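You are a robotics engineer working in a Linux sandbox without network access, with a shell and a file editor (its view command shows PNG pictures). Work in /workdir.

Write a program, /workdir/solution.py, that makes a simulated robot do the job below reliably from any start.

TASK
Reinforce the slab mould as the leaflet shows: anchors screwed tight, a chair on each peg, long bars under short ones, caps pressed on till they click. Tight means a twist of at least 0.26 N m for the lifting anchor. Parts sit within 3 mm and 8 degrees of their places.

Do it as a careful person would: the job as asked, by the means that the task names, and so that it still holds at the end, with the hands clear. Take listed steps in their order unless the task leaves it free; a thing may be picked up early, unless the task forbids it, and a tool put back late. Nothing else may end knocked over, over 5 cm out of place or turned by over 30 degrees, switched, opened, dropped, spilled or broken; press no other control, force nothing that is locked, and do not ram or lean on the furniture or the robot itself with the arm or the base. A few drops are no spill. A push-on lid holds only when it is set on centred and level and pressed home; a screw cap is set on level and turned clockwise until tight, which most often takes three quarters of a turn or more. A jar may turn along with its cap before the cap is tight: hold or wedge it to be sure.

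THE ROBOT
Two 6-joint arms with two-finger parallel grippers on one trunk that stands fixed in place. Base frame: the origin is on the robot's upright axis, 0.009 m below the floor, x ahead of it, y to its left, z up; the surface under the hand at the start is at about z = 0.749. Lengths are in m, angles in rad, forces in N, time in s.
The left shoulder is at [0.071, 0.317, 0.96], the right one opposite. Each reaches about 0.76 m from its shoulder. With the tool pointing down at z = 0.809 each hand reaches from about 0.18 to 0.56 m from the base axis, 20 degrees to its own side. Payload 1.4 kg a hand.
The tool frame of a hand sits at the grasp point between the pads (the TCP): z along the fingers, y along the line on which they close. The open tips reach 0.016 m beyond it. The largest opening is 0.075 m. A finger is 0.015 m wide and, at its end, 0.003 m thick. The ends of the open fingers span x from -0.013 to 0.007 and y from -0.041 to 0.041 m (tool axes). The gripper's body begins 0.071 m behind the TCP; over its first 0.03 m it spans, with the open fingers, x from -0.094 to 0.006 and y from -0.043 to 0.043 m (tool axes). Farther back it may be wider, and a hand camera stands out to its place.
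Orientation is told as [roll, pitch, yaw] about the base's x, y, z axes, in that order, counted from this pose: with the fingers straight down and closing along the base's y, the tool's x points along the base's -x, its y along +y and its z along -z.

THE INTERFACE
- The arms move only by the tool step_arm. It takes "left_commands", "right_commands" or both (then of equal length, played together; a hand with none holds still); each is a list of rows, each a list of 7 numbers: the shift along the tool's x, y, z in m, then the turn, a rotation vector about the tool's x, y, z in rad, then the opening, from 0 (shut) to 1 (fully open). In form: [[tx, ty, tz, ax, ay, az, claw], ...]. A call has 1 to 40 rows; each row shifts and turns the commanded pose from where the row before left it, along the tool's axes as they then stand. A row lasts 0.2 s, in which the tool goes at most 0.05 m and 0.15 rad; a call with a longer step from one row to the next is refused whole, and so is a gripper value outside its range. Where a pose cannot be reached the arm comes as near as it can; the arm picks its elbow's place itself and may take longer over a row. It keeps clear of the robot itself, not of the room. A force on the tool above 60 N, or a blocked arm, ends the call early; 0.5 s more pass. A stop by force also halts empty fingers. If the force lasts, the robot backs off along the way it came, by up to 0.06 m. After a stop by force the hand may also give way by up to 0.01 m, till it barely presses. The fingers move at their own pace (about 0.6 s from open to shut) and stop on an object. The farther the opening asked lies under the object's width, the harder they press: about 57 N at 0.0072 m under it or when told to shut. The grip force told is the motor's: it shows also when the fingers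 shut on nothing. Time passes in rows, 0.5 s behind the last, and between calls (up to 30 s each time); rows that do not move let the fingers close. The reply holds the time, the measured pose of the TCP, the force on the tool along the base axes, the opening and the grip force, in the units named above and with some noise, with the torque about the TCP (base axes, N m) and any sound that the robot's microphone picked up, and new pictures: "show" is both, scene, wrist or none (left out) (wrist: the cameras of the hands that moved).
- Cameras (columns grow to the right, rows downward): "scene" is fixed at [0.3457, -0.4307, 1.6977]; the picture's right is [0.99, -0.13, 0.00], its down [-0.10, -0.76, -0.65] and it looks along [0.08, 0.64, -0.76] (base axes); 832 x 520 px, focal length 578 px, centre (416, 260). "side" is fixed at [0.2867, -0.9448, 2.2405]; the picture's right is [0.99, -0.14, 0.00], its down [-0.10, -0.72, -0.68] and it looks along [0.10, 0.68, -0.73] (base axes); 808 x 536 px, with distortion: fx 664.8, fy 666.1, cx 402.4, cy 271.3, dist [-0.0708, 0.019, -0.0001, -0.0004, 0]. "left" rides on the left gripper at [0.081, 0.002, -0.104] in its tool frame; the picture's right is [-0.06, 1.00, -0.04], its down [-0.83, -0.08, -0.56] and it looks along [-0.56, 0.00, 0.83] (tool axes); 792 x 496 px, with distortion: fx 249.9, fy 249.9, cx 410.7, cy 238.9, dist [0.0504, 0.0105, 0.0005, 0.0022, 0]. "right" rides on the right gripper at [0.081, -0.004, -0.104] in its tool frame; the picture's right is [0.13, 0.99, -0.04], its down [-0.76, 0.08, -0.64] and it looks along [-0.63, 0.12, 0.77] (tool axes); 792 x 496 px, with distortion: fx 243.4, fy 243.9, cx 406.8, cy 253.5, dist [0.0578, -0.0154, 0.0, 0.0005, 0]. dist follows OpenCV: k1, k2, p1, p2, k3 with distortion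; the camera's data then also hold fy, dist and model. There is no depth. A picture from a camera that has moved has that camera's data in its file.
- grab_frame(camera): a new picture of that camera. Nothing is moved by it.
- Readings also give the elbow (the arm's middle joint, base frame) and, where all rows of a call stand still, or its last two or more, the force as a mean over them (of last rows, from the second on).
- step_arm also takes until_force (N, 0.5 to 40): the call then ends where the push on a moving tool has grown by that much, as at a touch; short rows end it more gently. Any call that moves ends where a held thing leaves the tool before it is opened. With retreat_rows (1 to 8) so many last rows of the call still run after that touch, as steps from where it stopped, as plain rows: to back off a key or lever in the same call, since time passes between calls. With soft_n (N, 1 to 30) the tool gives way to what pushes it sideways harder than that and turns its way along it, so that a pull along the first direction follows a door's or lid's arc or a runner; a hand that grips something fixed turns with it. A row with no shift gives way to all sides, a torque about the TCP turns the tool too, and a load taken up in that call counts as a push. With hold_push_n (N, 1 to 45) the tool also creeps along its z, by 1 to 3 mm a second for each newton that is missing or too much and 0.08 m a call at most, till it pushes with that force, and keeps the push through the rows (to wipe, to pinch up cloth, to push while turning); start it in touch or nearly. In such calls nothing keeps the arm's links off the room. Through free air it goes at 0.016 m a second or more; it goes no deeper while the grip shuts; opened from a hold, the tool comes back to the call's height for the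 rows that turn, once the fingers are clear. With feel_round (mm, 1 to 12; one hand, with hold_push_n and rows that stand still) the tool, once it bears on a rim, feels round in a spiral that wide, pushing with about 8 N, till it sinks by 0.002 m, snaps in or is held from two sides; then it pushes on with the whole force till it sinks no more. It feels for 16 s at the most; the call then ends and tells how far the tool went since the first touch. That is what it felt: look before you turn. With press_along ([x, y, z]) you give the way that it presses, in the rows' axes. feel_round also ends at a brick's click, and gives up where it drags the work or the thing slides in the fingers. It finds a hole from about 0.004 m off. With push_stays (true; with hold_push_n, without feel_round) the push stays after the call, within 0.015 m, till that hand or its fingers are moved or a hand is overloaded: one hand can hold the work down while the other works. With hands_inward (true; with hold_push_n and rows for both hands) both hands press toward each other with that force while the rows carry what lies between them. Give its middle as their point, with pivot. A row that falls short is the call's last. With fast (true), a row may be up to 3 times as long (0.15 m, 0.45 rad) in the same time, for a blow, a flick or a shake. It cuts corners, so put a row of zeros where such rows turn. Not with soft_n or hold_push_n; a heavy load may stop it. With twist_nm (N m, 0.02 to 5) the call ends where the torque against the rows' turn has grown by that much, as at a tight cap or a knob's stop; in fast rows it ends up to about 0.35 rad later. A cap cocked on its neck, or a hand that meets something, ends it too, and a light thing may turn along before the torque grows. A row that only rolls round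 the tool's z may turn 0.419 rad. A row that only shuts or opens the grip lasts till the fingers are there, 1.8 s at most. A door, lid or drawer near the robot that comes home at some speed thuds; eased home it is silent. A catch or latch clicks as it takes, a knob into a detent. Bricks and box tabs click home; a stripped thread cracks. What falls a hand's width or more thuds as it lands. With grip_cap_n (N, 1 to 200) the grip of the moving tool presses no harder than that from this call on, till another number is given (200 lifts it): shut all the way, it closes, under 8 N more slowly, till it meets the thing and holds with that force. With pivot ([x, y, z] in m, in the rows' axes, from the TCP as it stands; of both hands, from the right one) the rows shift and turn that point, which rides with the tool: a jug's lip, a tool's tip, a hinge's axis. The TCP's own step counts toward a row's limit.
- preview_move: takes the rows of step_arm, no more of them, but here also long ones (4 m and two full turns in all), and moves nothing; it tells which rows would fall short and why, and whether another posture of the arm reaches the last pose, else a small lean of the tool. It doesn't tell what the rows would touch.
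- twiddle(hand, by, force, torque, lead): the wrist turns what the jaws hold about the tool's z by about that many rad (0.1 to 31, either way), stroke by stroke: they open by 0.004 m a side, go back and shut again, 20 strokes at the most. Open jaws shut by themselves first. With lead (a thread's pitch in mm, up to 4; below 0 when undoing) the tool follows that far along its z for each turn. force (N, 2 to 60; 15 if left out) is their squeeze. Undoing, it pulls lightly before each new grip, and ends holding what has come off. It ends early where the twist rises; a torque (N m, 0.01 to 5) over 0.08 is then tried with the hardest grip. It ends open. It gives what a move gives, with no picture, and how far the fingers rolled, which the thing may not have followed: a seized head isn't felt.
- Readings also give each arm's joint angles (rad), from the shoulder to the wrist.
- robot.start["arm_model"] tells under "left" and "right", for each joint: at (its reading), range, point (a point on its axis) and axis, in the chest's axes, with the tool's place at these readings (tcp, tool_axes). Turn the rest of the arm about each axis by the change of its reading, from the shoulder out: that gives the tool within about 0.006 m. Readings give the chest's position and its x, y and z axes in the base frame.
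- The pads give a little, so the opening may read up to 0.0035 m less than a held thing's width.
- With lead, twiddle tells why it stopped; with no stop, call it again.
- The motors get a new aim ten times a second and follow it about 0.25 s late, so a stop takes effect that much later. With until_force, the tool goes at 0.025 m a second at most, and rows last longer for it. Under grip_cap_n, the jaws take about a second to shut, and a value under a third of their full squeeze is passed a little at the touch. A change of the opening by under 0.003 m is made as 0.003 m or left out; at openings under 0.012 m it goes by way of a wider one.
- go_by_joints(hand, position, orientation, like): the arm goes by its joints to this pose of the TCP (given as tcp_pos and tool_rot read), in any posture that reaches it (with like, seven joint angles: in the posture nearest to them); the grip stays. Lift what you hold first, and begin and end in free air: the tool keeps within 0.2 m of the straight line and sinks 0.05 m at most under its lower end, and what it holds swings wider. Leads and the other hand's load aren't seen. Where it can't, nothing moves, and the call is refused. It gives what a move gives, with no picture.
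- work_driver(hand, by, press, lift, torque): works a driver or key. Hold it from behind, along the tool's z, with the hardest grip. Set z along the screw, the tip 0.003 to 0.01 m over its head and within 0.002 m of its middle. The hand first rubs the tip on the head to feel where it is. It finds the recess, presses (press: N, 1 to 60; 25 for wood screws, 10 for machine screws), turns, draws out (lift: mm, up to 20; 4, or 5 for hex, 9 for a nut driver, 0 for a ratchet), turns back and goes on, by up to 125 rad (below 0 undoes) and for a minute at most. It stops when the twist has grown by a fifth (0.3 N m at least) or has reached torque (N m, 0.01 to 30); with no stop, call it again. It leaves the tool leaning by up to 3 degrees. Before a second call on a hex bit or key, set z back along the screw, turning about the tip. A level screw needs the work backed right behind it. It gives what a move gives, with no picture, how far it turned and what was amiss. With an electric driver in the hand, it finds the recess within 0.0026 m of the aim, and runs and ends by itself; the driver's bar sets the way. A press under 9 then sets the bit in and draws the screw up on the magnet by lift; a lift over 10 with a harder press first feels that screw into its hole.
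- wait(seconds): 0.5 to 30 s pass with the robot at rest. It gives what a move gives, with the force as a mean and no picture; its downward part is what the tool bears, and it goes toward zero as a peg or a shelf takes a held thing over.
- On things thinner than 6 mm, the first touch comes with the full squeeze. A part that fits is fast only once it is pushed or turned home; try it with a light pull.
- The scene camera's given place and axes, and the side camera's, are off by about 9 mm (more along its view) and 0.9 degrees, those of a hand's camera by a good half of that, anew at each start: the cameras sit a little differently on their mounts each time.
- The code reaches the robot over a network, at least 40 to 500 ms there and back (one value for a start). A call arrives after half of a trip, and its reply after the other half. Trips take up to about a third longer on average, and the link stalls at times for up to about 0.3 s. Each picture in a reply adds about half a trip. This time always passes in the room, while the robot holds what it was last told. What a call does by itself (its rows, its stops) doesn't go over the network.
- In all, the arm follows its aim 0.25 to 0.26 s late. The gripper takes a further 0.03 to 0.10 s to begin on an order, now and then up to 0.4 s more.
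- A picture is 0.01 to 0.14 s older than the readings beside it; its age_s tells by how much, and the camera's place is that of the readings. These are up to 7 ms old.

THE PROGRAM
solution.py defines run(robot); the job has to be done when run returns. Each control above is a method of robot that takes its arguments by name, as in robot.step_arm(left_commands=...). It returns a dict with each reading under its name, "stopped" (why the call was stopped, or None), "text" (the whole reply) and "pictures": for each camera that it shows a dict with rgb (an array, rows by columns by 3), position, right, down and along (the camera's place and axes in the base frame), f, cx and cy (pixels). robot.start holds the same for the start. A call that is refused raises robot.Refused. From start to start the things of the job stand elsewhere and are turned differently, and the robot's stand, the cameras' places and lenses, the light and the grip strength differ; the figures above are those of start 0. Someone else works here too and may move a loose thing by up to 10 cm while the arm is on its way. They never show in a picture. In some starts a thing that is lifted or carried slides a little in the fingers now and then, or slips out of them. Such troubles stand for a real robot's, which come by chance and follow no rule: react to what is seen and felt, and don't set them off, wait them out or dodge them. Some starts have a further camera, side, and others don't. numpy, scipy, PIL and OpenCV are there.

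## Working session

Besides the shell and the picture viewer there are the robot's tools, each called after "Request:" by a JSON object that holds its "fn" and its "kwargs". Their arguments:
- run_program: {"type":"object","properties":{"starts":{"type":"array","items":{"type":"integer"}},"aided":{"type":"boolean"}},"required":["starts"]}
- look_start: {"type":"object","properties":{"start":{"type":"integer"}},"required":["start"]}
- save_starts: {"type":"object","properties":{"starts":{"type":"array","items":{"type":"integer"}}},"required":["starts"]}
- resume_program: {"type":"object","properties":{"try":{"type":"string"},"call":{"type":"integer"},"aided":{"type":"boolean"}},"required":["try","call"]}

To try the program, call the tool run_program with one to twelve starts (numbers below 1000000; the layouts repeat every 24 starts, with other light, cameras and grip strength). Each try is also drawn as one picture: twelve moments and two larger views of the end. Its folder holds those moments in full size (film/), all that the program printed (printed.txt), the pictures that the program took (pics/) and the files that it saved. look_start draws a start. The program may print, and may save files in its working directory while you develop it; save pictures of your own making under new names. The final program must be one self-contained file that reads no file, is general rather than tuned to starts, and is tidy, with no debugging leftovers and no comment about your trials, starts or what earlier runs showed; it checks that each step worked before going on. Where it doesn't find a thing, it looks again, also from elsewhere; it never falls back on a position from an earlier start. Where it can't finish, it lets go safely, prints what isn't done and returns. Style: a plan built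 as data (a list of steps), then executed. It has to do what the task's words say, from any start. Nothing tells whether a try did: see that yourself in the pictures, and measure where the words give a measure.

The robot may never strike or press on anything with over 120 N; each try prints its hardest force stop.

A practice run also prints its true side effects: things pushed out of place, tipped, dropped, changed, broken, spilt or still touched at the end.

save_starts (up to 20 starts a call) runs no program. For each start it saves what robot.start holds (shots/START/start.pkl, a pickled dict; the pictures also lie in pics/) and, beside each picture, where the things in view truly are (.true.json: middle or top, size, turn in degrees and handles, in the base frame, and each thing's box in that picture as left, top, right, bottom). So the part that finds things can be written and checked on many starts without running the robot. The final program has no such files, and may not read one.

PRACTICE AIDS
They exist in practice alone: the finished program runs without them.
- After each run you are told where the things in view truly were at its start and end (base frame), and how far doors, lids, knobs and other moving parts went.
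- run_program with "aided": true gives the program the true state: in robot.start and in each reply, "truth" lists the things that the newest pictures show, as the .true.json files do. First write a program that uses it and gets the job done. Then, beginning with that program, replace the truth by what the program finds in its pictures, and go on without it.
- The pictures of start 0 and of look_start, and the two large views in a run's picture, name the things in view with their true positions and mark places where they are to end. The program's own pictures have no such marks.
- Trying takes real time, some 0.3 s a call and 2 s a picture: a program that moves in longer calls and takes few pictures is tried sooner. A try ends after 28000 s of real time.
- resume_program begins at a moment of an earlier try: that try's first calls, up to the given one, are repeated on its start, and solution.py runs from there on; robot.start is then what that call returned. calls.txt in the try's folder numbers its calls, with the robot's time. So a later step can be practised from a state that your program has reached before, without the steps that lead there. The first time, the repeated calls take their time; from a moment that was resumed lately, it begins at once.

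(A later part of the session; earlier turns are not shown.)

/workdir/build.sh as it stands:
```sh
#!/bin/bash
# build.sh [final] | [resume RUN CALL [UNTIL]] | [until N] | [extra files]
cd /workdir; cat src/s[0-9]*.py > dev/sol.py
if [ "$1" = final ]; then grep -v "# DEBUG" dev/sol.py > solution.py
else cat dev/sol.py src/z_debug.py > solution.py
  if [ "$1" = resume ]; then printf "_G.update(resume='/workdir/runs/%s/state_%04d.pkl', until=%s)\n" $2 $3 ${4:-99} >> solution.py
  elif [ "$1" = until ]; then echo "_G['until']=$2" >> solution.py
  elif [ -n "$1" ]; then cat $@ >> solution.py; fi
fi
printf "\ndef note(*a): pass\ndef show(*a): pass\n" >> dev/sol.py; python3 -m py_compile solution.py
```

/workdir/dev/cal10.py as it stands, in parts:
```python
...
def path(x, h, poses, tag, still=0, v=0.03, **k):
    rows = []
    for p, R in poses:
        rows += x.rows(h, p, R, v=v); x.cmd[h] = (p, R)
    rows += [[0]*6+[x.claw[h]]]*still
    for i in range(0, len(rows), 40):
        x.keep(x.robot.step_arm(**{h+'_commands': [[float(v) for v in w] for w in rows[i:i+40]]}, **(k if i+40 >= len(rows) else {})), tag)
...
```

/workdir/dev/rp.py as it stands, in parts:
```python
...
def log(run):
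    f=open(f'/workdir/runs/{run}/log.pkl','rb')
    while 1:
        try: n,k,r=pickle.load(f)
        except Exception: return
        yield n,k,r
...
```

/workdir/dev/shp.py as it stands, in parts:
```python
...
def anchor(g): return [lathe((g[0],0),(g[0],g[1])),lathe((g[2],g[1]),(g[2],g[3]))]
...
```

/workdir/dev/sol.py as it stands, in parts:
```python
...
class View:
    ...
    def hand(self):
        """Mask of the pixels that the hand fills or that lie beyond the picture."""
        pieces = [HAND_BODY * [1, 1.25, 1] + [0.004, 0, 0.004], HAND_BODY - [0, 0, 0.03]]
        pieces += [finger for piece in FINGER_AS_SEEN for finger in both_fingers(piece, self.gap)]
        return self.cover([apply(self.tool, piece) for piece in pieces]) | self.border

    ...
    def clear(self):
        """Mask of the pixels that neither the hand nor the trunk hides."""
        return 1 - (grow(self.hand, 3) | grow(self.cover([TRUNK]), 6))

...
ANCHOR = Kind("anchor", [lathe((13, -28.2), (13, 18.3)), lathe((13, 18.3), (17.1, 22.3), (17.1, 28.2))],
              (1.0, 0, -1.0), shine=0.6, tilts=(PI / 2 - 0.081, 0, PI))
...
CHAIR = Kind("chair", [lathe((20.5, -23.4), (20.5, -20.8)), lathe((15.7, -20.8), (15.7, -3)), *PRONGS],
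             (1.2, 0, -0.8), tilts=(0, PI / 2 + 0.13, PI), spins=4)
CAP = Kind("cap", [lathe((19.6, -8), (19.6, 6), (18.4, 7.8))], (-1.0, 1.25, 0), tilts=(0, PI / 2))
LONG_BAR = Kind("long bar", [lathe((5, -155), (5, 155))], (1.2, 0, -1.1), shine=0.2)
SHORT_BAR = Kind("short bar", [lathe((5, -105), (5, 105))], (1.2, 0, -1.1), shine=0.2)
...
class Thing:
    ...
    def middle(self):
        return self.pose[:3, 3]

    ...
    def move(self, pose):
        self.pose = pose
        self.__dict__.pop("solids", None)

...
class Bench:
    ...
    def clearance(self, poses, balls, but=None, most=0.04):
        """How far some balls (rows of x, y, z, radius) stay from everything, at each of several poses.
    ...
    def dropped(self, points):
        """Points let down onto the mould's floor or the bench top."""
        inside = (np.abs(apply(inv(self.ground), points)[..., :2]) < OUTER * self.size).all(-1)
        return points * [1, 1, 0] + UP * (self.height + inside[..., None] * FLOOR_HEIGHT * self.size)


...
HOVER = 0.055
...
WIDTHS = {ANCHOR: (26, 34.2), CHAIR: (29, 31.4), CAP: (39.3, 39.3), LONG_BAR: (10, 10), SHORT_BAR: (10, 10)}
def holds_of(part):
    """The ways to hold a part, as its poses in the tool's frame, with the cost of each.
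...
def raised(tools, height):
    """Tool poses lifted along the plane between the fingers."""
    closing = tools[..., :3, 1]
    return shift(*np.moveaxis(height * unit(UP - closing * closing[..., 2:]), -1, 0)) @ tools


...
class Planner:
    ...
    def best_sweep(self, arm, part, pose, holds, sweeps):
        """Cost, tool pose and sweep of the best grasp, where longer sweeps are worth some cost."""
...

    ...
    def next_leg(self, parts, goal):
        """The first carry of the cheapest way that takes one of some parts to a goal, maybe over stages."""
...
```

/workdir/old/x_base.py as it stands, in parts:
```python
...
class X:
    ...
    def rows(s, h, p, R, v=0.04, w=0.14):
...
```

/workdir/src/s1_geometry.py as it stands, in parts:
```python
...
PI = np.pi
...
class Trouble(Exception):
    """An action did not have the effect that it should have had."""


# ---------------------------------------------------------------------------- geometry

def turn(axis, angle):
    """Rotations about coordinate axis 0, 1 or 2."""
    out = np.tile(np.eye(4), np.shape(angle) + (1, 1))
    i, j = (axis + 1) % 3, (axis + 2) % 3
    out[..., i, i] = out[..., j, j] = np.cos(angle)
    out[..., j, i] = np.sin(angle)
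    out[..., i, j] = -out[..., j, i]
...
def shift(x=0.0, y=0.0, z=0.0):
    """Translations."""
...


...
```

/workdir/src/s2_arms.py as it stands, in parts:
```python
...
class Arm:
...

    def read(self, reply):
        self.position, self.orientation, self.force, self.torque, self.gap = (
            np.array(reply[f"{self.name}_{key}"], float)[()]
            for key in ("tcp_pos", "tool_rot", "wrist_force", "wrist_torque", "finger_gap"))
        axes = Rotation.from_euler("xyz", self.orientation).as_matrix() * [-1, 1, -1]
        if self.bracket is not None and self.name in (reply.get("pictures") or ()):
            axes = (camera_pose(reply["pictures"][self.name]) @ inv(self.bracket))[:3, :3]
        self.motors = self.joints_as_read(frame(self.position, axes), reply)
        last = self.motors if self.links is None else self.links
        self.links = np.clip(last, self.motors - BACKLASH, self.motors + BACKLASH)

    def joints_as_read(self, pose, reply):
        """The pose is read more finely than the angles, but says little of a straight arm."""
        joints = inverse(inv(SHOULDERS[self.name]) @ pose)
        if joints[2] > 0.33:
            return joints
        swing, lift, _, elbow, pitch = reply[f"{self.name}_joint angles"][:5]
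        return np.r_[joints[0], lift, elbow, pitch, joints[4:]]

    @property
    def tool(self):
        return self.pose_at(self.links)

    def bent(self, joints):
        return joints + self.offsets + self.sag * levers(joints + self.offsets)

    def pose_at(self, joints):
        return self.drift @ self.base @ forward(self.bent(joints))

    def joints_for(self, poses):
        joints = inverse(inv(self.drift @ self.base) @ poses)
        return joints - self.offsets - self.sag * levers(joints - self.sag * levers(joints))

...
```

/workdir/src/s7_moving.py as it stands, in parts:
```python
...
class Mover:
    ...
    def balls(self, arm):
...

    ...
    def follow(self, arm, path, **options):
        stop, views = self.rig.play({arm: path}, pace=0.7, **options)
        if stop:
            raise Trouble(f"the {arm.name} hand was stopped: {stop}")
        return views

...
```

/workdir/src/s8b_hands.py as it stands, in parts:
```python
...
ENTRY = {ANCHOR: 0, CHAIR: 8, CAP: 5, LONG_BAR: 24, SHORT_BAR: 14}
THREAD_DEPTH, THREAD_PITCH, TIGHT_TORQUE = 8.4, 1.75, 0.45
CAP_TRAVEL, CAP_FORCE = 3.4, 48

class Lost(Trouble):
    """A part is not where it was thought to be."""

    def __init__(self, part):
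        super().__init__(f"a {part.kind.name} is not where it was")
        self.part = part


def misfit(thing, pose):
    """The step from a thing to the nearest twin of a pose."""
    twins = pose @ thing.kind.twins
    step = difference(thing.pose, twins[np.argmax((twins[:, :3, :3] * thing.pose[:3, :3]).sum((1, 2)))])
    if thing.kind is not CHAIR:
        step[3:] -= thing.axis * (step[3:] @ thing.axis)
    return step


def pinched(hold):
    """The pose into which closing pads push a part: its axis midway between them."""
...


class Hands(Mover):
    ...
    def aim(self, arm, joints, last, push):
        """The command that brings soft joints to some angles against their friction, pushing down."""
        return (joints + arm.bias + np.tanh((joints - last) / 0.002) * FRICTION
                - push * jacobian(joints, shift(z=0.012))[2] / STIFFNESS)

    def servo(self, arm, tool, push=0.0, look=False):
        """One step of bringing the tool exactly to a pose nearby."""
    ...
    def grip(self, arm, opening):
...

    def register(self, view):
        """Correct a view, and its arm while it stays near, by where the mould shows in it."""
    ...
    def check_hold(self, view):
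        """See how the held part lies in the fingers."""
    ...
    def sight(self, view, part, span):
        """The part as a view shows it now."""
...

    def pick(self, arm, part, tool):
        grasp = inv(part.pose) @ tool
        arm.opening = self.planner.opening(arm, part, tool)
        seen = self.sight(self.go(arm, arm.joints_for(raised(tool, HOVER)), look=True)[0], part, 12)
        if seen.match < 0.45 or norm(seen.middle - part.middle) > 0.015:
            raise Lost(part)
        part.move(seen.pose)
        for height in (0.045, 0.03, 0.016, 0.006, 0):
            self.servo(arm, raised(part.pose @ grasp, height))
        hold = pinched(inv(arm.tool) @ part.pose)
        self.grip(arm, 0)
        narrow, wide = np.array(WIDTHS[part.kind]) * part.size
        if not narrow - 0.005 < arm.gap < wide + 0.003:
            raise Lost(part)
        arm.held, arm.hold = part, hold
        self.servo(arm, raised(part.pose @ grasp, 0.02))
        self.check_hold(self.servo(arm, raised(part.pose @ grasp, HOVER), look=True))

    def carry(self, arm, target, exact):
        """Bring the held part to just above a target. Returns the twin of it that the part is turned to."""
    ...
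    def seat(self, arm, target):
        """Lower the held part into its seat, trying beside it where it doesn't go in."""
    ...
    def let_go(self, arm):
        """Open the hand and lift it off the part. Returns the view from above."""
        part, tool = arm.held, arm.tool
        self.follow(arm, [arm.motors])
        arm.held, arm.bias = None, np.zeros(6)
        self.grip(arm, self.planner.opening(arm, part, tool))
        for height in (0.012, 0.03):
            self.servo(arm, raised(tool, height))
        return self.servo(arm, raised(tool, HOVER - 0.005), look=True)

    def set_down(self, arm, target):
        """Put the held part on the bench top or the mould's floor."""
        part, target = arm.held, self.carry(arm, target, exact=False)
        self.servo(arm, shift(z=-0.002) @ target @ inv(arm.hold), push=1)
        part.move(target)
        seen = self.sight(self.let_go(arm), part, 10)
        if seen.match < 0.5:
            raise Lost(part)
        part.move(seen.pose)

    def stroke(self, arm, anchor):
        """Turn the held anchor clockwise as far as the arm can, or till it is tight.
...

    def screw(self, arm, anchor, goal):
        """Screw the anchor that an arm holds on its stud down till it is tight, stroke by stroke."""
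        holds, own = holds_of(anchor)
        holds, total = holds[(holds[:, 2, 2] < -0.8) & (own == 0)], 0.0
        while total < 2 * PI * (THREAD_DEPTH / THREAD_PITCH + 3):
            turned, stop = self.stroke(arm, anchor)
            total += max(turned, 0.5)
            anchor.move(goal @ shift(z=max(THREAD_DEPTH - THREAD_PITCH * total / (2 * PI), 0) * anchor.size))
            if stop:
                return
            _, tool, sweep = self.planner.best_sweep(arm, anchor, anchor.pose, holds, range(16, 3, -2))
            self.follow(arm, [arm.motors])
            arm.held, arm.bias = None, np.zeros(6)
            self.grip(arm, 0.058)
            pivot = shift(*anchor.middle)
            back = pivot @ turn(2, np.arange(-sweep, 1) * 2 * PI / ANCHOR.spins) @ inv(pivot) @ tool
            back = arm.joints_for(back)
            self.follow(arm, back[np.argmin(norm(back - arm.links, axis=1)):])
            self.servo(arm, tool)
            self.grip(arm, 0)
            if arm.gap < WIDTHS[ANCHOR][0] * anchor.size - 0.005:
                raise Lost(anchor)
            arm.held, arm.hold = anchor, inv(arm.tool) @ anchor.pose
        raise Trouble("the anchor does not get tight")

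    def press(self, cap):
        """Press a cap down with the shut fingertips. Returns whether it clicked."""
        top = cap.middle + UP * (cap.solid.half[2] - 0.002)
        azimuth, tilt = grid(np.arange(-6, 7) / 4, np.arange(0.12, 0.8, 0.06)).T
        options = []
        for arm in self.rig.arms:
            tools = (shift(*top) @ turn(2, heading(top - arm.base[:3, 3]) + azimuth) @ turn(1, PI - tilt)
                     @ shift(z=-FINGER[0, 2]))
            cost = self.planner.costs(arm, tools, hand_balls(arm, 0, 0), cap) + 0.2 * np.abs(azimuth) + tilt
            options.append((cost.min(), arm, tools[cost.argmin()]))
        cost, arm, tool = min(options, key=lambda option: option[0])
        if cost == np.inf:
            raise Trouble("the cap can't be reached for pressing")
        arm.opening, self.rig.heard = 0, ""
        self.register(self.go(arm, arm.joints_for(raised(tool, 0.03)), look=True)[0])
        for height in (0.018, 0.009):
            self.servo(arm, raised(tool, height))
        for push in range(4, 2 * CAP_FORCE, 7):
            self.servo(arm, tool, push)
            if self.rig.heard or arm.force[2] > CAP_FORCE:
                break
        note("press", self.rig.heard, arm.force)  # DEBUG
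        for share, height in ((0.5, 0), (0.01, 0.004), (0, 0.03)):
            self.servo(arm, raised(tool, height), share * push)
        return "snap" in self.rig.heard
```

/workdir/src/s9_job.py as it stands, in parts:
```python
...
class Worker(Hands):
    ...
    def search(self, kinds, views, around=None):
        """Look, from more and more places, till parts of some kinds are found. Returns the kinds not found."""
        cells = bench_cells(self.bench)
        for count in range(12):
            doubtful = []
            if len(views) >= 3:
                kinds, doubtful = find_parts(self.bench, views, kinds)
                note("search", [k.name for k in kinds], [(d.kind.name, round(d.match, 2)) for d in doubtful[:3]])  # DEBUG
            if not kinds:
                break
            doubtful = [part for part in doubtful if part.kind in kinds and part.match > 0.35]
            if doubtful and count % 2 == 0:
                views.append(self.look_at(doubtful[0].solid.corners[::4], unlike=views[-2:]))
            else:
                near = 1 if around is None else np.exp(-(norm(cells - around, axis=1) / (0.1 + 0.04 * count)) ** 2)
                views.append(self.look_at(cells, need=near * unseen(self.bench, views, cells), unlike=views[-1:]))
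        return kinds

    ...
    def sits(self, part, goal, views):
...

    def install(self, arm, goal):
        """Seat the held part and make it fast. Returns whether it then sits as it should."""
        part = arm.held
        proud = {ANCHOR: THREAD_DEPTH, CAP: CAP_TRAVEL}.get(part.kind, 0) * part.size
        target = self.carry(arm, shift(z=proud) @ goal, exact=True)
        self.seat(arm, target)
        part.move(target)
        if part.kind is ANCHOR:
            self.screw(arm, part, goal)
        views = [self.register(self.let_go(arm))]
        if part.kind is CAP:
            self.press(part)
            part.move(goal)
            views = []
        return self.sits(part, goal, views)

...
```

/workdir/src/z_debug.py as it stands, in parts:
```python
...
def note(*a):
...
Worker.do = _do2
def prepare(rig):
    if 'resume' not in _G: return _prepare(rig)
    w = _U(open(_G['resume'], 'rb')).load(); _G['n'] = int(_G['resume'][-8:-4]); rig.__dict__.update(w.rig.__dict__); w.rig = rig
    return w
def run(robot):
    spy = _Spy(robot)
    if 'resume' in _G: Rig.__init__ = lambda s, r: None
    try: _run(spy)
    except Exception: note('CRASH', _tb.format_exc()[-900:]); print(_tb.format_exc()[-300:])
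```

Request:
{"fn": "run_program", "kwargs": {"starts": [245]}}

```text
start 245: the program ran to its end; ended at 227 s after 45 calls; force stops 0; side effects: none; picture: runs/026_start245/film.png
truly, at the start (base frame, m): bar chair middle [0.581, 0.042, 0.762], turned 20.0 degrees; bar chair middle [0.628, -0.013, 0.762], turned 41.0 degrees; bar chair middle [0.45, -0.507, 0.762], turned 90.0 degrees; bar chair middle [0.249, -0.306, 0.762], turned 108.0 degrees; bar chair middle [0.605, -0.281, 0.762], turned 0.0 degrees; bar chair middle [0.274, -0.382, 0.762], turned 56.0 degrees; short ribbed bar middle [0.368, 0.406, 0.759], turned -85.0 degrees; short ribbed bar middle [0.371, 0.364, 0.759], turned -85.0 degrees; short ribbed bar middle [0.375, 0.323, 0.759], turned -85.0 degrees; long ribbed bar middle [0.378, 0.282, 0.759], turned -85.0 degrees; long ribbed bar middle [0.381, 0.24, 0.759], turned -85.0 degrees; chair cap middle [0.662, -0.41, 0.746], turned -95.0 degrees; chair cap middle [0.414, -0.231, 0.746], turned 122.0 degrees; chair cap middle [0.394, -0.37, 0.746], turned -102.0 degrees; chair cap middle [0.619, -0.161, 0.746], turned 163.0 degrees; chair cap middle [0.438, -0.333, 0.746], turned 77.0 degrees
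truly, at the end (base frame, m): bar chair middle [0.581, 0.042, 0.762], turned 20.0 degrees; bar chair middle [0.628, -0.013, 0.762], turned 41.0 degrees; bar chair middle [0.45, -0.507, 0.762], turned 90.0 degrees; bar chair middle [0.249, -0.306, 0.762], turned 108.0 degrees; bar chair middle [0.605, -0.281, 0.762], turned 0.0 degrees; bar chair middle [0.274, -0.382, 0.762], turned 56.0 degrees; short ribbed bar middle [0.368, 0.406, 0.759], turned -85.0 degrees; short ribbed bar middle [0.371, 0.364, 0.759], turned -85.0 degrees; short ribbed bar middle [0.375, 0.323, 0.759], turned -85.0 degrees; long ribbed bar middle [0.378, 0.282, 0.759], turned -85.0 degrees; long ribbed bar middle [0.381, 0.24, 0.759], turned -85.0 degrees; chair cap middle [0.662, -0.41, 0.746], turned -95.0 degrees; chair cap middle [0.414, -0.231, 0.746], turned 122.0 degrees; chair cap middle [0.394, -0.37, 0.746], turned -102.0 degrees; chair cap middle [0.619, -0.161, 0.746], turned 163.0 degrees; chair cap middle [0.438, -0.333, 0.746], turned 77.0 degrees
arm, joints, arm.links, push)], look=look)
  File "solution.py", line 1134, in follow
    raise Trouble(f"the {arm.name} hand was stopped: {stop}")
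<run_path>.Trouble: the right hand was stopped: stopped in row 4 (right hand): the held thing left the tool; the commanded pose is now the measured one
```

```bash
cd /workdir && cat > n.sh <<'E'
#!/bin/bash
# n.sh [run|-] [grep-v pattern]
d=${1:--}; [ "$d" = - ] && d=$(ls -d /workdir/runs/* | tail -1) || d=$(ls -d /workdir/runs/$1* | tail -1)
grep -vE "${2:-zzzz}" $d/notes.txt | cut -c1-${3:-200}
E
chmod +x n.sh; cat > dev/tiles.py <<'E'
import sys,glob,cv2,numpy as np
d=sorted(glob.glob('/workdir/runs/'+(sys.argv[1] if sys.argv[1]!='-' else '')+'*'))[-1]
a,b=int(sys.argv[2]),int(sys.argv[3]); cols=int(sys.argv[4]) if len(sys.argv)>4 else 6
T=[cv2.imread(f) for f in sorted(glob.glob(d+'/tiles/*.png')) if a<=int(f.split('/')[-1][:4])<=b]
H,W=T[0].shape[:2]; M=np.zeros((H*((len(T)+cols-1)//cols),W*min(cols,len(T)),3),np.uint8)
for i,t in enumerate(T): M[i//cols*H:i//cols*H+H,i%cols*W:i%cols*W+W]=t
import os
if os.path.exists('/workdir/v/a.png'): os.remove('/workdir/v/a.png')
cv2.imwrite('/workdir/v/a.png',M)
E
./n.sh; python3 dev/tiles.py - 0 999
```

```text
34 search [] [('anchor', np.float64(0.53)), ('anchor', np.float64(0.47)), ('anchor', np.float64(0.46))]
34 STEP 0 anchor at 0, -55 mm cpu 48.15
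34 LEG right 2.97 False [0.529 -0.32 0.748] [0.42 -0.021 0.783]
36 sight anchor 0.74 224 [-0.931 0.979 0.118 -0 0 1.4]
37 servo 0.00 [0.2 -1.2 2.3 -9.6 -1.4 1.5] [-0.7 -1.1 0.8]
38 servo 0.00 [-3.9 1.4 -2.3 5.4 16.9 2.0] [-4.9 2.6 0.2]
39 servo 0.00 [2.8 -0.4 3.0 -1.0 -9.5 -1.8] [2.3 0.1 1.3]
40 servo 0.00 [0.5 0.2 1.2 1.4 -5.5 5.8] [-3.6 2.2 1.9]
41 servo 0.00 [-0.427 -0.011 -0.3 1.4 -0.801 -0.147] [-4.7 1.7 1.2]
43 servo 0.00 [-6.3 0.8 -14.7 5.4 31.0 -0.8] [0.4 -0.3 -3.0]
44 TEXT step_arm stopped in row 4 (right hand): the held thing left the tool; the commanded pose is now the measured one
45 CRASH run
    try: _run(spy)
         ~~~~^^^^^
  File "solution.py", line 1723, in run
    worker.do(step)
    ~~~~~~~~~^^^^^^
  File "solution.py", line 1768, in _do2
    return _do(self, step)
  File "solution.py", line 1705, in do
    self.pick(leg.arm, leg.part, leg.tool)
    ~~~~~~~~~^^^^^^^^^^^^^^^^^^^^^^^^^^^^^
  File "solution.py", line 1440, in pick
    self.check_hold(self.servo(arm, raised(part.pose @ grasp, HOVER), look=True))
                    ~~~~~~~~~~^^^^^^^^^^^^^^^^^^^^^^^^^^^^^^^^^^^^^^^^^^^^^^^^^^
  File "solution.py", line 1366, in servo
    views = self.follow(arm, [self.aim(arm, joints, arm.links, push)], look=look)
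  File "solution.py", line 1134, in follow
    raise Trouble(f"the {arm.name} hand was stopped: {stop}")
<run_path>.Trouble: the right hand was stopped: stopped in row 4 (right hand): the held thing left the tool; the commanded pose is now the measured one
```

View /workdir/v/a.png

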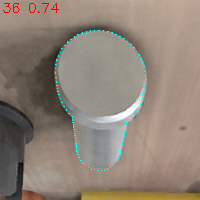

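```bash
cd /workdir && cat > dev/lg.py <<'E'
from rp import *
run=sorted(glob.glob('/workdir/runs/'+(sys.argv[1] if sys.argv[1]!='-' else '')+'*'))[-1].split('/')[-1]; a,b=int(sys.argv[2]),int(sys.argv[3]); off=int(sys.argv[4]) if len(sys.argv)>4 else 0
np.set_printoptions(precision=3)
for i,(n,k,r) in enumerate(log(run)):
    i+=off
    if a<=i<=b and isinstance(r,dict):
        h='left' if 'left_commands' in k or k.get('hand')=='left' else 'right'; rows=k.get(h+'_commands',[[0]*7])
        print(i,n[:4],h[0],len(rows),'cl%.1f'%(rows[-1][6]*75),'t%.1f'%r['t'],np.array(r[h+'_tcp_pos'])*1e3,np.array(r[h+'_tool_rot']),'F',r[h+'_wrist_force'],'gap',r[h+'_finger_gap'],r[h+'_grasp_force'],np.array(r[h+'_joint angles'])[[0,1,3,4,5,6]].round(2))
E
cd dev; python3 lg.py - 36 45; ls ../runs/026*/ ../runs/026*/film; tail -12 ../runs/026*/calls.txt; cat ../runs/026*/printed.txt | tail -5
```

```text
36 step r 34 cl63.5 t216.8 [ 544.9 -321.8  823. ] [-0.086 -0.763  1.604] F [0.6, -0.9, 1.4] gap 0.064 0.1 [-0.22  1.03  0.97  1.26  0.81 -1.84]
37 step r 1 cl63.5 t217.8 [ 543.3 -317.8  807.2] [-0.081 -0.765  1.611] F [-0.7, -1.1, 0.8] gap 0.064 0.2 [-0.21  1.05  1.01  1.22  0.81 -1.84]
38 step r 1 cl63.5 t218.6 [ 539.1 -317.6  787.4] [-0.056 -0.782  1.589] F [-4.9, 2.6, 0.2] gap 0.064 0.1 [-0.22  1.08  1.03  1.18  0.8  -1.84]
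39 step r 1 cl63.5 t219.5 [ 545.7 -319.8  779. ] [-0.091 -0.773  1.609] F [2.3, 0.1, 1.3] gap 0.064 0.0 [-0.22  1.1   1.03  1.14  0.8  -1.84]
40 step r 1 cl63.5 t220.4 [ 543.5 -319.3  767. ] [-0.087 -0.775  1.615] F [-3.6, 2.2, 1.9] gap 0.064 0.1 [-0.22  1.12  1.05  1.11  0.8  -1.85]
41 step r 1 cl63.5 t221.4 [ 542.5 -319.4  759.6] [-0.079 -0.777  1.602] F [-4.7, 1.7, 1.2] gap 0.064 0.0 [-0.22  1.13  1.06  1.09  0.8  -1.84]
42 step r 4 cl0.0 t223.3 [ 541.7 -318.   757.9] [-0.07  -0.778  1.593] F [-3.7, 1.7, 0.0] gap 0.0265 57.0 [-0.22  1.13  1.06  1.09  0.8  -1.84]
43 step r 2 cl0.0 t224.4 [ 537.  -316.4  765.5] [-0.037 -0.78   1.578] F [0.4, -0.3, -3.0] gap 0.0265 57.0 [-0.21  1.12  1.04  1.14  0.8  -1.84]
44 step r 4 cl0.0 t226.1 [ 545.8 -317.4  818.6] [-0.096 -0.773  1.618] F [0.6, -0.8, 0.7] gap 0.0 43.1 [-0.21  1.03  0.99  1.24  0.8  -1.84]
45 go_b r 1 cl0.0 t227.0 [ 545.7 -317.8  818.6] [-0.096 -0.773  1.618] F [-0.9, 0.5, 0.0] gap 0.0 43.8 [-0.21  1.03  0.99  1.24  0.8  -1.84]
../runs/026_start245/:
calls.txt
film
film.png
log.pkl
notes.txt
pics
printed.txt
solution.py
state_0034.pkl
tiles

../runs/026_start245/film:
00_0s.png
01_17s.png
02_32s.png
03_58s.png
04_71s.png
05_85s.png
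06_97s.png
07_119s.png
08_145s.png
09_179s.png
10_209s.png
11_227s.png
34 193.6 s step_arm
35 209.3 s step_arm
36 216.8 s step_arm
37 217.8 s step_arm
38 218.6 s step_arm
39 219.5 s step_arm
40 220.4 s step_arm
41 221.4 s step_arm
42 223.3 s step_arm
43 224.4 s step_arm
44 226.1 s step_arm
45 227.0 s go_by_joints
arm, joints, arm.links, push)], look=look)
  File "solution.py", line 1134, in follow
    raise Trouble(f"the {arm.name} hand was stopped: {stop}")
<run_path>.Trouble: the right hand was stopped: stopped in row 4 (right hand): the held thing left the tool; the commanded pose is now the measured one
```

View /workdir/runs/026_start245/film.png

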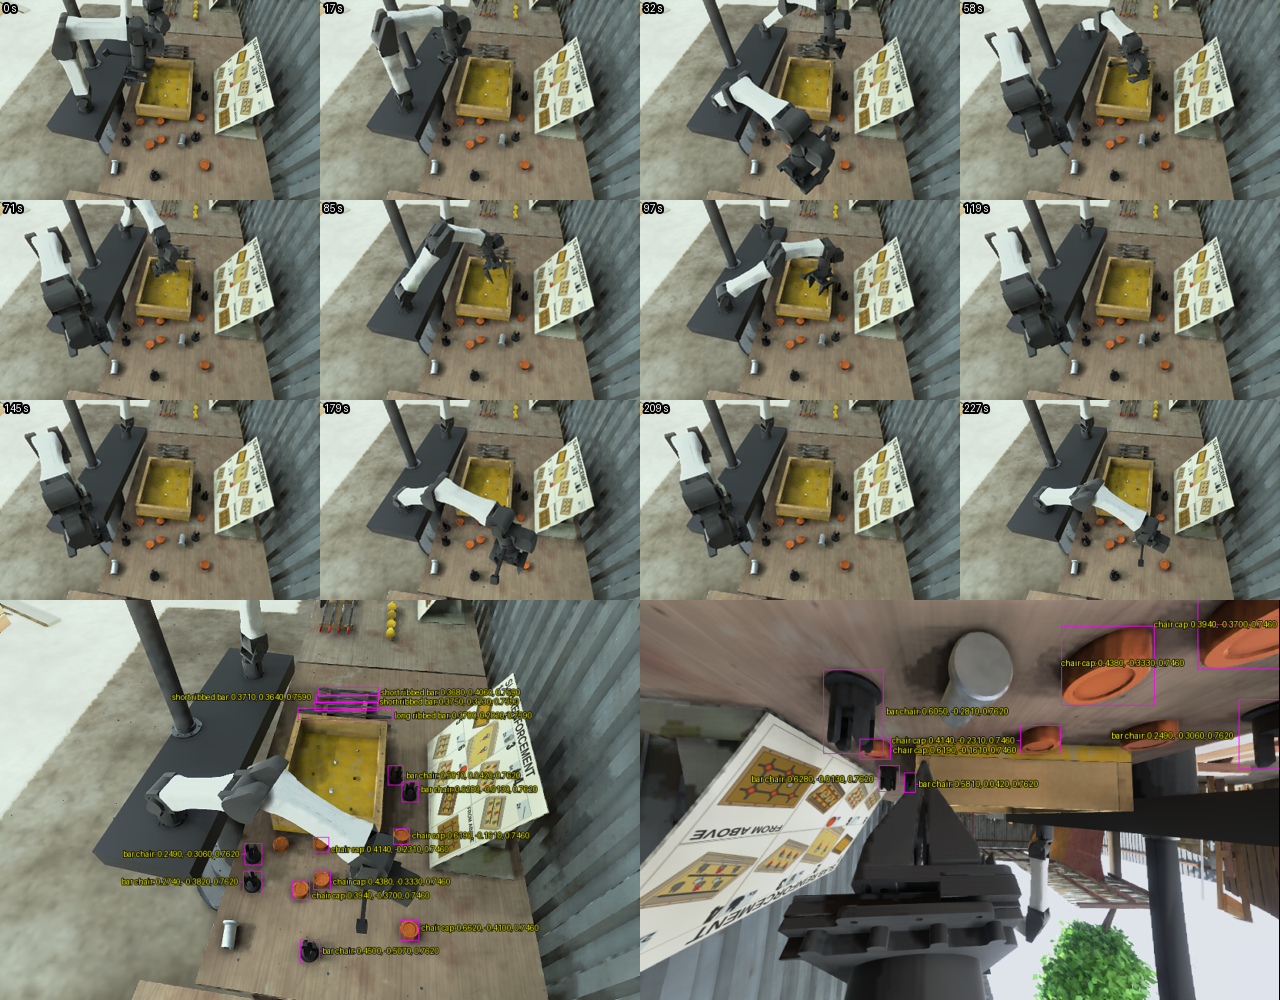

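```bash
cd /workdir && python3 - <<'E'
import re
def sub(f,a,b,c=1):
    s=open('src/'+f).read(); assert a in s,(f,a); open('src/'+f,'w').write(s.replace(a,b,c))
sub('s1_geometry.py','''should have had."""

''','''should have had."""


class Lost(Trouble):
    """A part is not where it was thought to be."""

    def __init__(self, part):
        super().__init__(f"the {part.kind.name} is not where it was")
        self.part = part

''')
s=open('src/s8b_hands.py').read(); a=s.index('class Lost'); b=s.index('def misfit'); open('src/s8b_hands.py','w').write(s[:a]+s[b:])
sub('s7_moving.py','''        if stop:
            raise''','''        if arm.held and arm.gap < 0.003:
            raise Lost(arm.held)
        if stop:
            raise''')
sub('s8b_hands.py','THREAD_DEPTH, THREAD_PITCH, T','WEIGHT = {ANCHOR: 2.0, CHAIR: 0.2, CAP: 0.1, LONG_BAR: 1.9, SHORT_BAR: 1.3}\nTHREAD_DEPTH, THREAD_PITCH, T')
sub('s8b_hands.py','''pushing down."""
        return (''','''pushing down."""
        push = push - (WEIGHT[arm.held.kind] if arm.held else 0)
        return (''')
sub('s8b_hands.py','''        hold = pinched(inv(arm.tool) @ part.pose)
        self.grip(arm, 0)
        narrow, wide = np.array(WIDTHS[part.kind]) * part.size
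        if not narrow - 0.005 < arm.gap < wide + 0.003:
            raise Lost(part)
        arm.held, arm.hold = part, hold
        self.servo(arm, raised(part.pose @ grasp, 0.02))
        self.check_hold(self.servo(arm, raised(part.pose @ grasp, HOVER), look=True))
''','''        self.take(arm, part)

    def take(self, arm, part):
        """Shut the fingers on the part that is between them."""
        hold, opening = pinched(inv(arm.tool) @ part.pose), arm.opening
        self.grip(arm, 0)
        narrow, wide = np.array(WIDTHS[part.kind]) * part.size
        note("take", arm.gap / part.size)  # DEBUG
        if not narrow - 0.005 < arm.gap < wide + 0.003:
            self.grip(arm, opening)
            raise Lost(part)
        arm.held, arm.hold = part, hold

    def lift(self, arm, look=True):
        """Draw the hand straight up. Returns the view from there."""
        tool = arm.tool
        for height in (0.01, 0.028):
            self.servo(arm, raised(tool, height))
        return self.servo(arm, raised(tool, HOVER - 0.005), look=look)
''')
sub('s8b_hands.py','''    def pick(self, arm, part, tool):
''','''    def grasp(self, arm, part, tool):
        """Look at a part from just above, reach down to it and take it."""
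''')
sub('s8b_hands.py','''        """Open the hand and lift it off the part. Returns the view from above."""
        part, tool = arm.held, arm.tool
        self.follow(arm, [arm.motors])
        arm.held, arm.bias = None, np.zeros(6)
        self.grip(arm, self.planner.opening(arm, part, tool))
        for height in (0.012, 0.03):
            self.servo(arm, raised(tool, height))
        return self.servo(arm, raised(tool, HOVER - 0.005), look=True)
''','''        """Relax the arm and open the hand."""
        part, arm.held, arm.bias = arm.held, None, np.zeros(6)
        self.follow(arm, [arm.motors])
        self.grip(arm, self.planner.opening(arm, part, arm.tool))
''')
sub('s8b_hands.py','''        seen = self.sight(self.let_go(arm), part, 10)
''','''        self.let_go(arm)
        seen = self.sight(self.lift(arm), part, 10)
''')
s=open('src/s8b_hands.py').read(); a=s.index('    def screw'); b=s.index('    def press')
s=s[:a]+'''    def screw(self, anchor, goal):
        """Screw an anchor that stands on its stud down till it is tight, stroke by stroke."""
        holds, own = holds_of(anchor)
        holds, total = holds[(holds[:, 2, 2] < -0.8) & (own == 0)], 0.0
        while total < 2 * PI * (THREAD_DEPTH / THREAD_PITCH + 3):
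            arm = self.rig.carrier
            options = [(*self.planner.best_sweep(own, anchor, anchor.pose, holds, range(16, 3, -2)), own)
                       for own in ([arm] if arm else self.rig.arms)]
            cost, tool, sweep, arm = min(options, key=lambda option: option[0])
            if cost == np.inf:
                raise Trouble("the anchor can't be reached for turning")
            if not arm.held:
                self.grasp(arm, anchor, tool)
            elif total:
                self.let_go(arm)
                pivot = shift(*anchor.middle)
                back = pivot @ turn(2, np.arange(-sweep, 1) * 2 * PI / ANCHOR.spins) @ inv(pivot) @ tool
                back = arm.joints_for(back)
                self.follow(arm, back[np.argmin(norm(back - arm.links, axis=1)):])
                self.servo(arm, tool)
                self.take(arm, anchor)
            turned, stop = self.stroke(arm, anchor)
            total += max(turned, 0.5)
            proud = anchor.middle[2] - goal[2, 3] - THREAD_PITCH * anchor.size * turned / (2 * PI)
            anchor.move(shift(z=max(proud, 0)) @ goal)
            if stop:
                return
        raise Trouble("the anchor does not get tight")

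'''+s[b:]
open('src/s8b_hands.py','w').write(s)
sub('s2_arms.py','''    def read(self, reply):
        self.heard''','''    @property
    def carrier(self):
        return next((arm for arm in self.arms if arm.held), None)

    def read(self, reply):
        self.heard''')
s=open('src/s9_job.py').read(); a=s.index('    def install'); b=s.index('def prepare')
s=s[:a]+'''    def fasten(self, part, goal):
        """Make a seated part fast. Returns whether it then sits as it should."""
        if part.kind is ANCHOR:
            self.screw(part, goal)
        arm, views = self.rig.carrier, []
        if arm:
            self.let_go(arm)
            views.append(self.register(self.lift(arm)))
        if part.kind is CAP:
            self.press(part)
            part.move(goal)
            views.clear()
        return self.sits(part, goal, views)

    def advance(self, parts, goal):
        """Take one of some parts a leg nearer to a goal. Returns it, and whether it is now seated."""
        leg = self.planner.next_leg(parts, goal)
        note("LEG", leg.arm.name, leg.cost, leg.target is goal, leg.part.middle, leg.target[:3, 3])  # DEBUG
        if leg.cost == np.inf:
            raise Trouble(f"no {leg.part.kind.name} can be grasped")
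        if leg.tool is not None:
            self.grasp(leg.arm, leg.part, leg.tool)
            self.check_hold(self.lift(leg.arm))
        if leg.target is goal:
            proud = {ANCHOR: THREAD_DEPTH, CAP: CAP_TRAVEL}.get(leg.part.kind, 0) * leg.part.size
            target = self.carry(leg.arm, shift(z=proud) @ goal, exact=True)
            self.seat(leg.arm, target)
            leg.part.move(target)
        else:
            self.set_down(leg.arm, leg.target)
        return leg.part, leg.target is goal

    def recover(self, trouble):
        """Draw the hands back after a mishap, and find a part that has gone astray."""
        lost = trouble.part if isinstance(trouble, Lost) else None
        around = lost and lost.middle
        for arm in self.rig.arms:
            if lost and arm.held is lost:
                arm.held, around = None, arm.tool[:3, 3]
            if self.bench.clearance(arm.tool[None], self.balls(arm), arm.held)[0] < 0.01:
                self.lift(arm, look=False)
        if lost:
            self.bench.parts.remove(lost)
            self.search([lost.kind], [], self.bench.dropped(around))

    def do(self, step):
        goal = self.bench.mould.pose @ shift(*step.place * self.bench.size) @ step.turned
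        part = None
        for _ in range(10):
            try:
                parts = [part] if part in self.bench.parts else [
                    loose for loose in self.bench.parts if loose.kind is step.kind and loose not in self.fixed]
                part, seated = self.advance([self.rig.carrier.held] if self.rig.carrier else parts, goal)
                if seated and self.fasten(part, goal):
                    self.fixed.append(part)
                    return
            except Trouble as trouble:
                note("TROUBLE", trouble)  # DEBUG
                self.recover(trouble)
        raise Trouble("too many tries")


'''+s[b:]
open('src/s9_job.py','w').write(s)
sub('s9_job.py','round(d.match, 2)','round(float(d.match), 2)')
sub('z_debug.py',"note('CRASH', _tb.format_exc()[-900:]); print(_tb.format_exc()[-300:])","note('CRASH', [(f.name, f.lineno) for f in _tb.extract_tb(_sys.exc_info()[2])][2:], repr(_sys.exc_info()[1])); print('CRASH', repr(_sys.exc_info()[1])[:80])")
E
cat > dev/ed.py <<'E'
def sub(f,a,b,c=1):
    import glob; f=glob.glob('/workdir/src/'+f+'*')[0]
    s=open(f).read(); assert a in s,(f,a); open(f,'w').write(s.replace(a,b,c))
def between(f,a,b,new):
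    import glob; f=glob.glob('/workdir/src/'+f+'*')[0]
    s=open(f).read(); i=s.index(a); j=s.index(b,i+1) if b else len(s); open(f,'w').write(s[:i]+new+s[j:])
E
./build.sh resume 026_start245 34 3
```

```text
(no output)
```

Request:
{"fn": "resume_program", "kwargs": {"try": "runs/026_start245", "call": 34}}

```text
start 245: the program ran to its end; ended at 858 s after 264 calls; force stops 0; side effects: none; picture: runs/027_start245/film.png
truly, at the start (base frame, m): bar chair middle [0.581, 0.042, 0.762], turned 20.0 degrees; bar chair middle [0.628, -0.013, 0.762], turned 41.0 degrees; bar chair middle [0.45, -0.507, 0.762], turned 90.0 degrees; bar chair middle [0.249, -0.306, 0.762], turned 108.0 degrees; bar chair middle [0.605, -0.281, 0.762], turned 0.0 degrees; bar chair middle [0.274, -0.382, 0.762], turned 56.0 degrees; short ribbed bar middle [0.368, 0.406, 0.759], turned -85.0 degrees; short ribbed bar middle [0.371, 0.364, 0.759], turned -85.0 degrees; short ribbed bar middle [0.375, 0.323, 0.759], turned -85.0 degrees; long ribbed bar middle [0.378, 0.282, 0.759], turned -85.0 degrees; long ribbed bar middle [0.381, 0.24, 0.759], turned -85.0 degrees; chair cap middle [0.662, -0.41, 0.746], turned -95.0 degrees; chair cap middle [0.414, -0.231, 0.746], turned 122.0 degrees; chair cap middle [0.394, -0.37, 0.746], turned -102.0 degrees; chair cap middle [0.619, -0.161, 0.746], turned 163.0 degrees; chair cap middle [0.438, -0.333, 0.746], turned 77.0 degrees
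truly, at the end (base frame, m): bar chair middle [0.581, 0.042, 0.762], turned 20.0 degrees; bar chair middle [0.628, -0.013, 0.762], turned 41.0 degrees; bar chair middle [0.463, -0.002, 0.784], turned -85.0 degrees; bar chair middle [0.249, -0.306, 0.762], turned 108.0 degrees; bar chair middle [0.605, -0.281, 0.762], turned 0.0 degrees; bar chair middle [0.274, -0.382, 0.762], turned 56.0 degrees; short ribbed bar middle [0.368, 0.406, 0.759], turned -85.0 degrees; short ribbed bar middle [0.371, 0.364, 0.759], turned -85.0 degrees; short ribbed bar middle [0.375, 0.323, 0.759], turned -85.0 degrees; long ribbed bar middle [0.378, 0.282, 0.759], turned -85.0 degrees; long ribbed bar middle [0.381, 0.24, 0.759], turned -85.0 degrees; chair cap middle [0.662, -0.41, 0.746], turned -95.0 degrees; chair cap middle [0.414, -0.231, 0.746], turned 122.0 degrees; chair cap middle [0.394, -0.37, 0.746], turned -102.0 degrees; chair cap middle [0.619, -0.161, 0.746], turned 163.0 degrees; chair cap middle [0.438, -0.333, 0.746], turned 77.0 degrees
CRASH Trouble('debug end')
```

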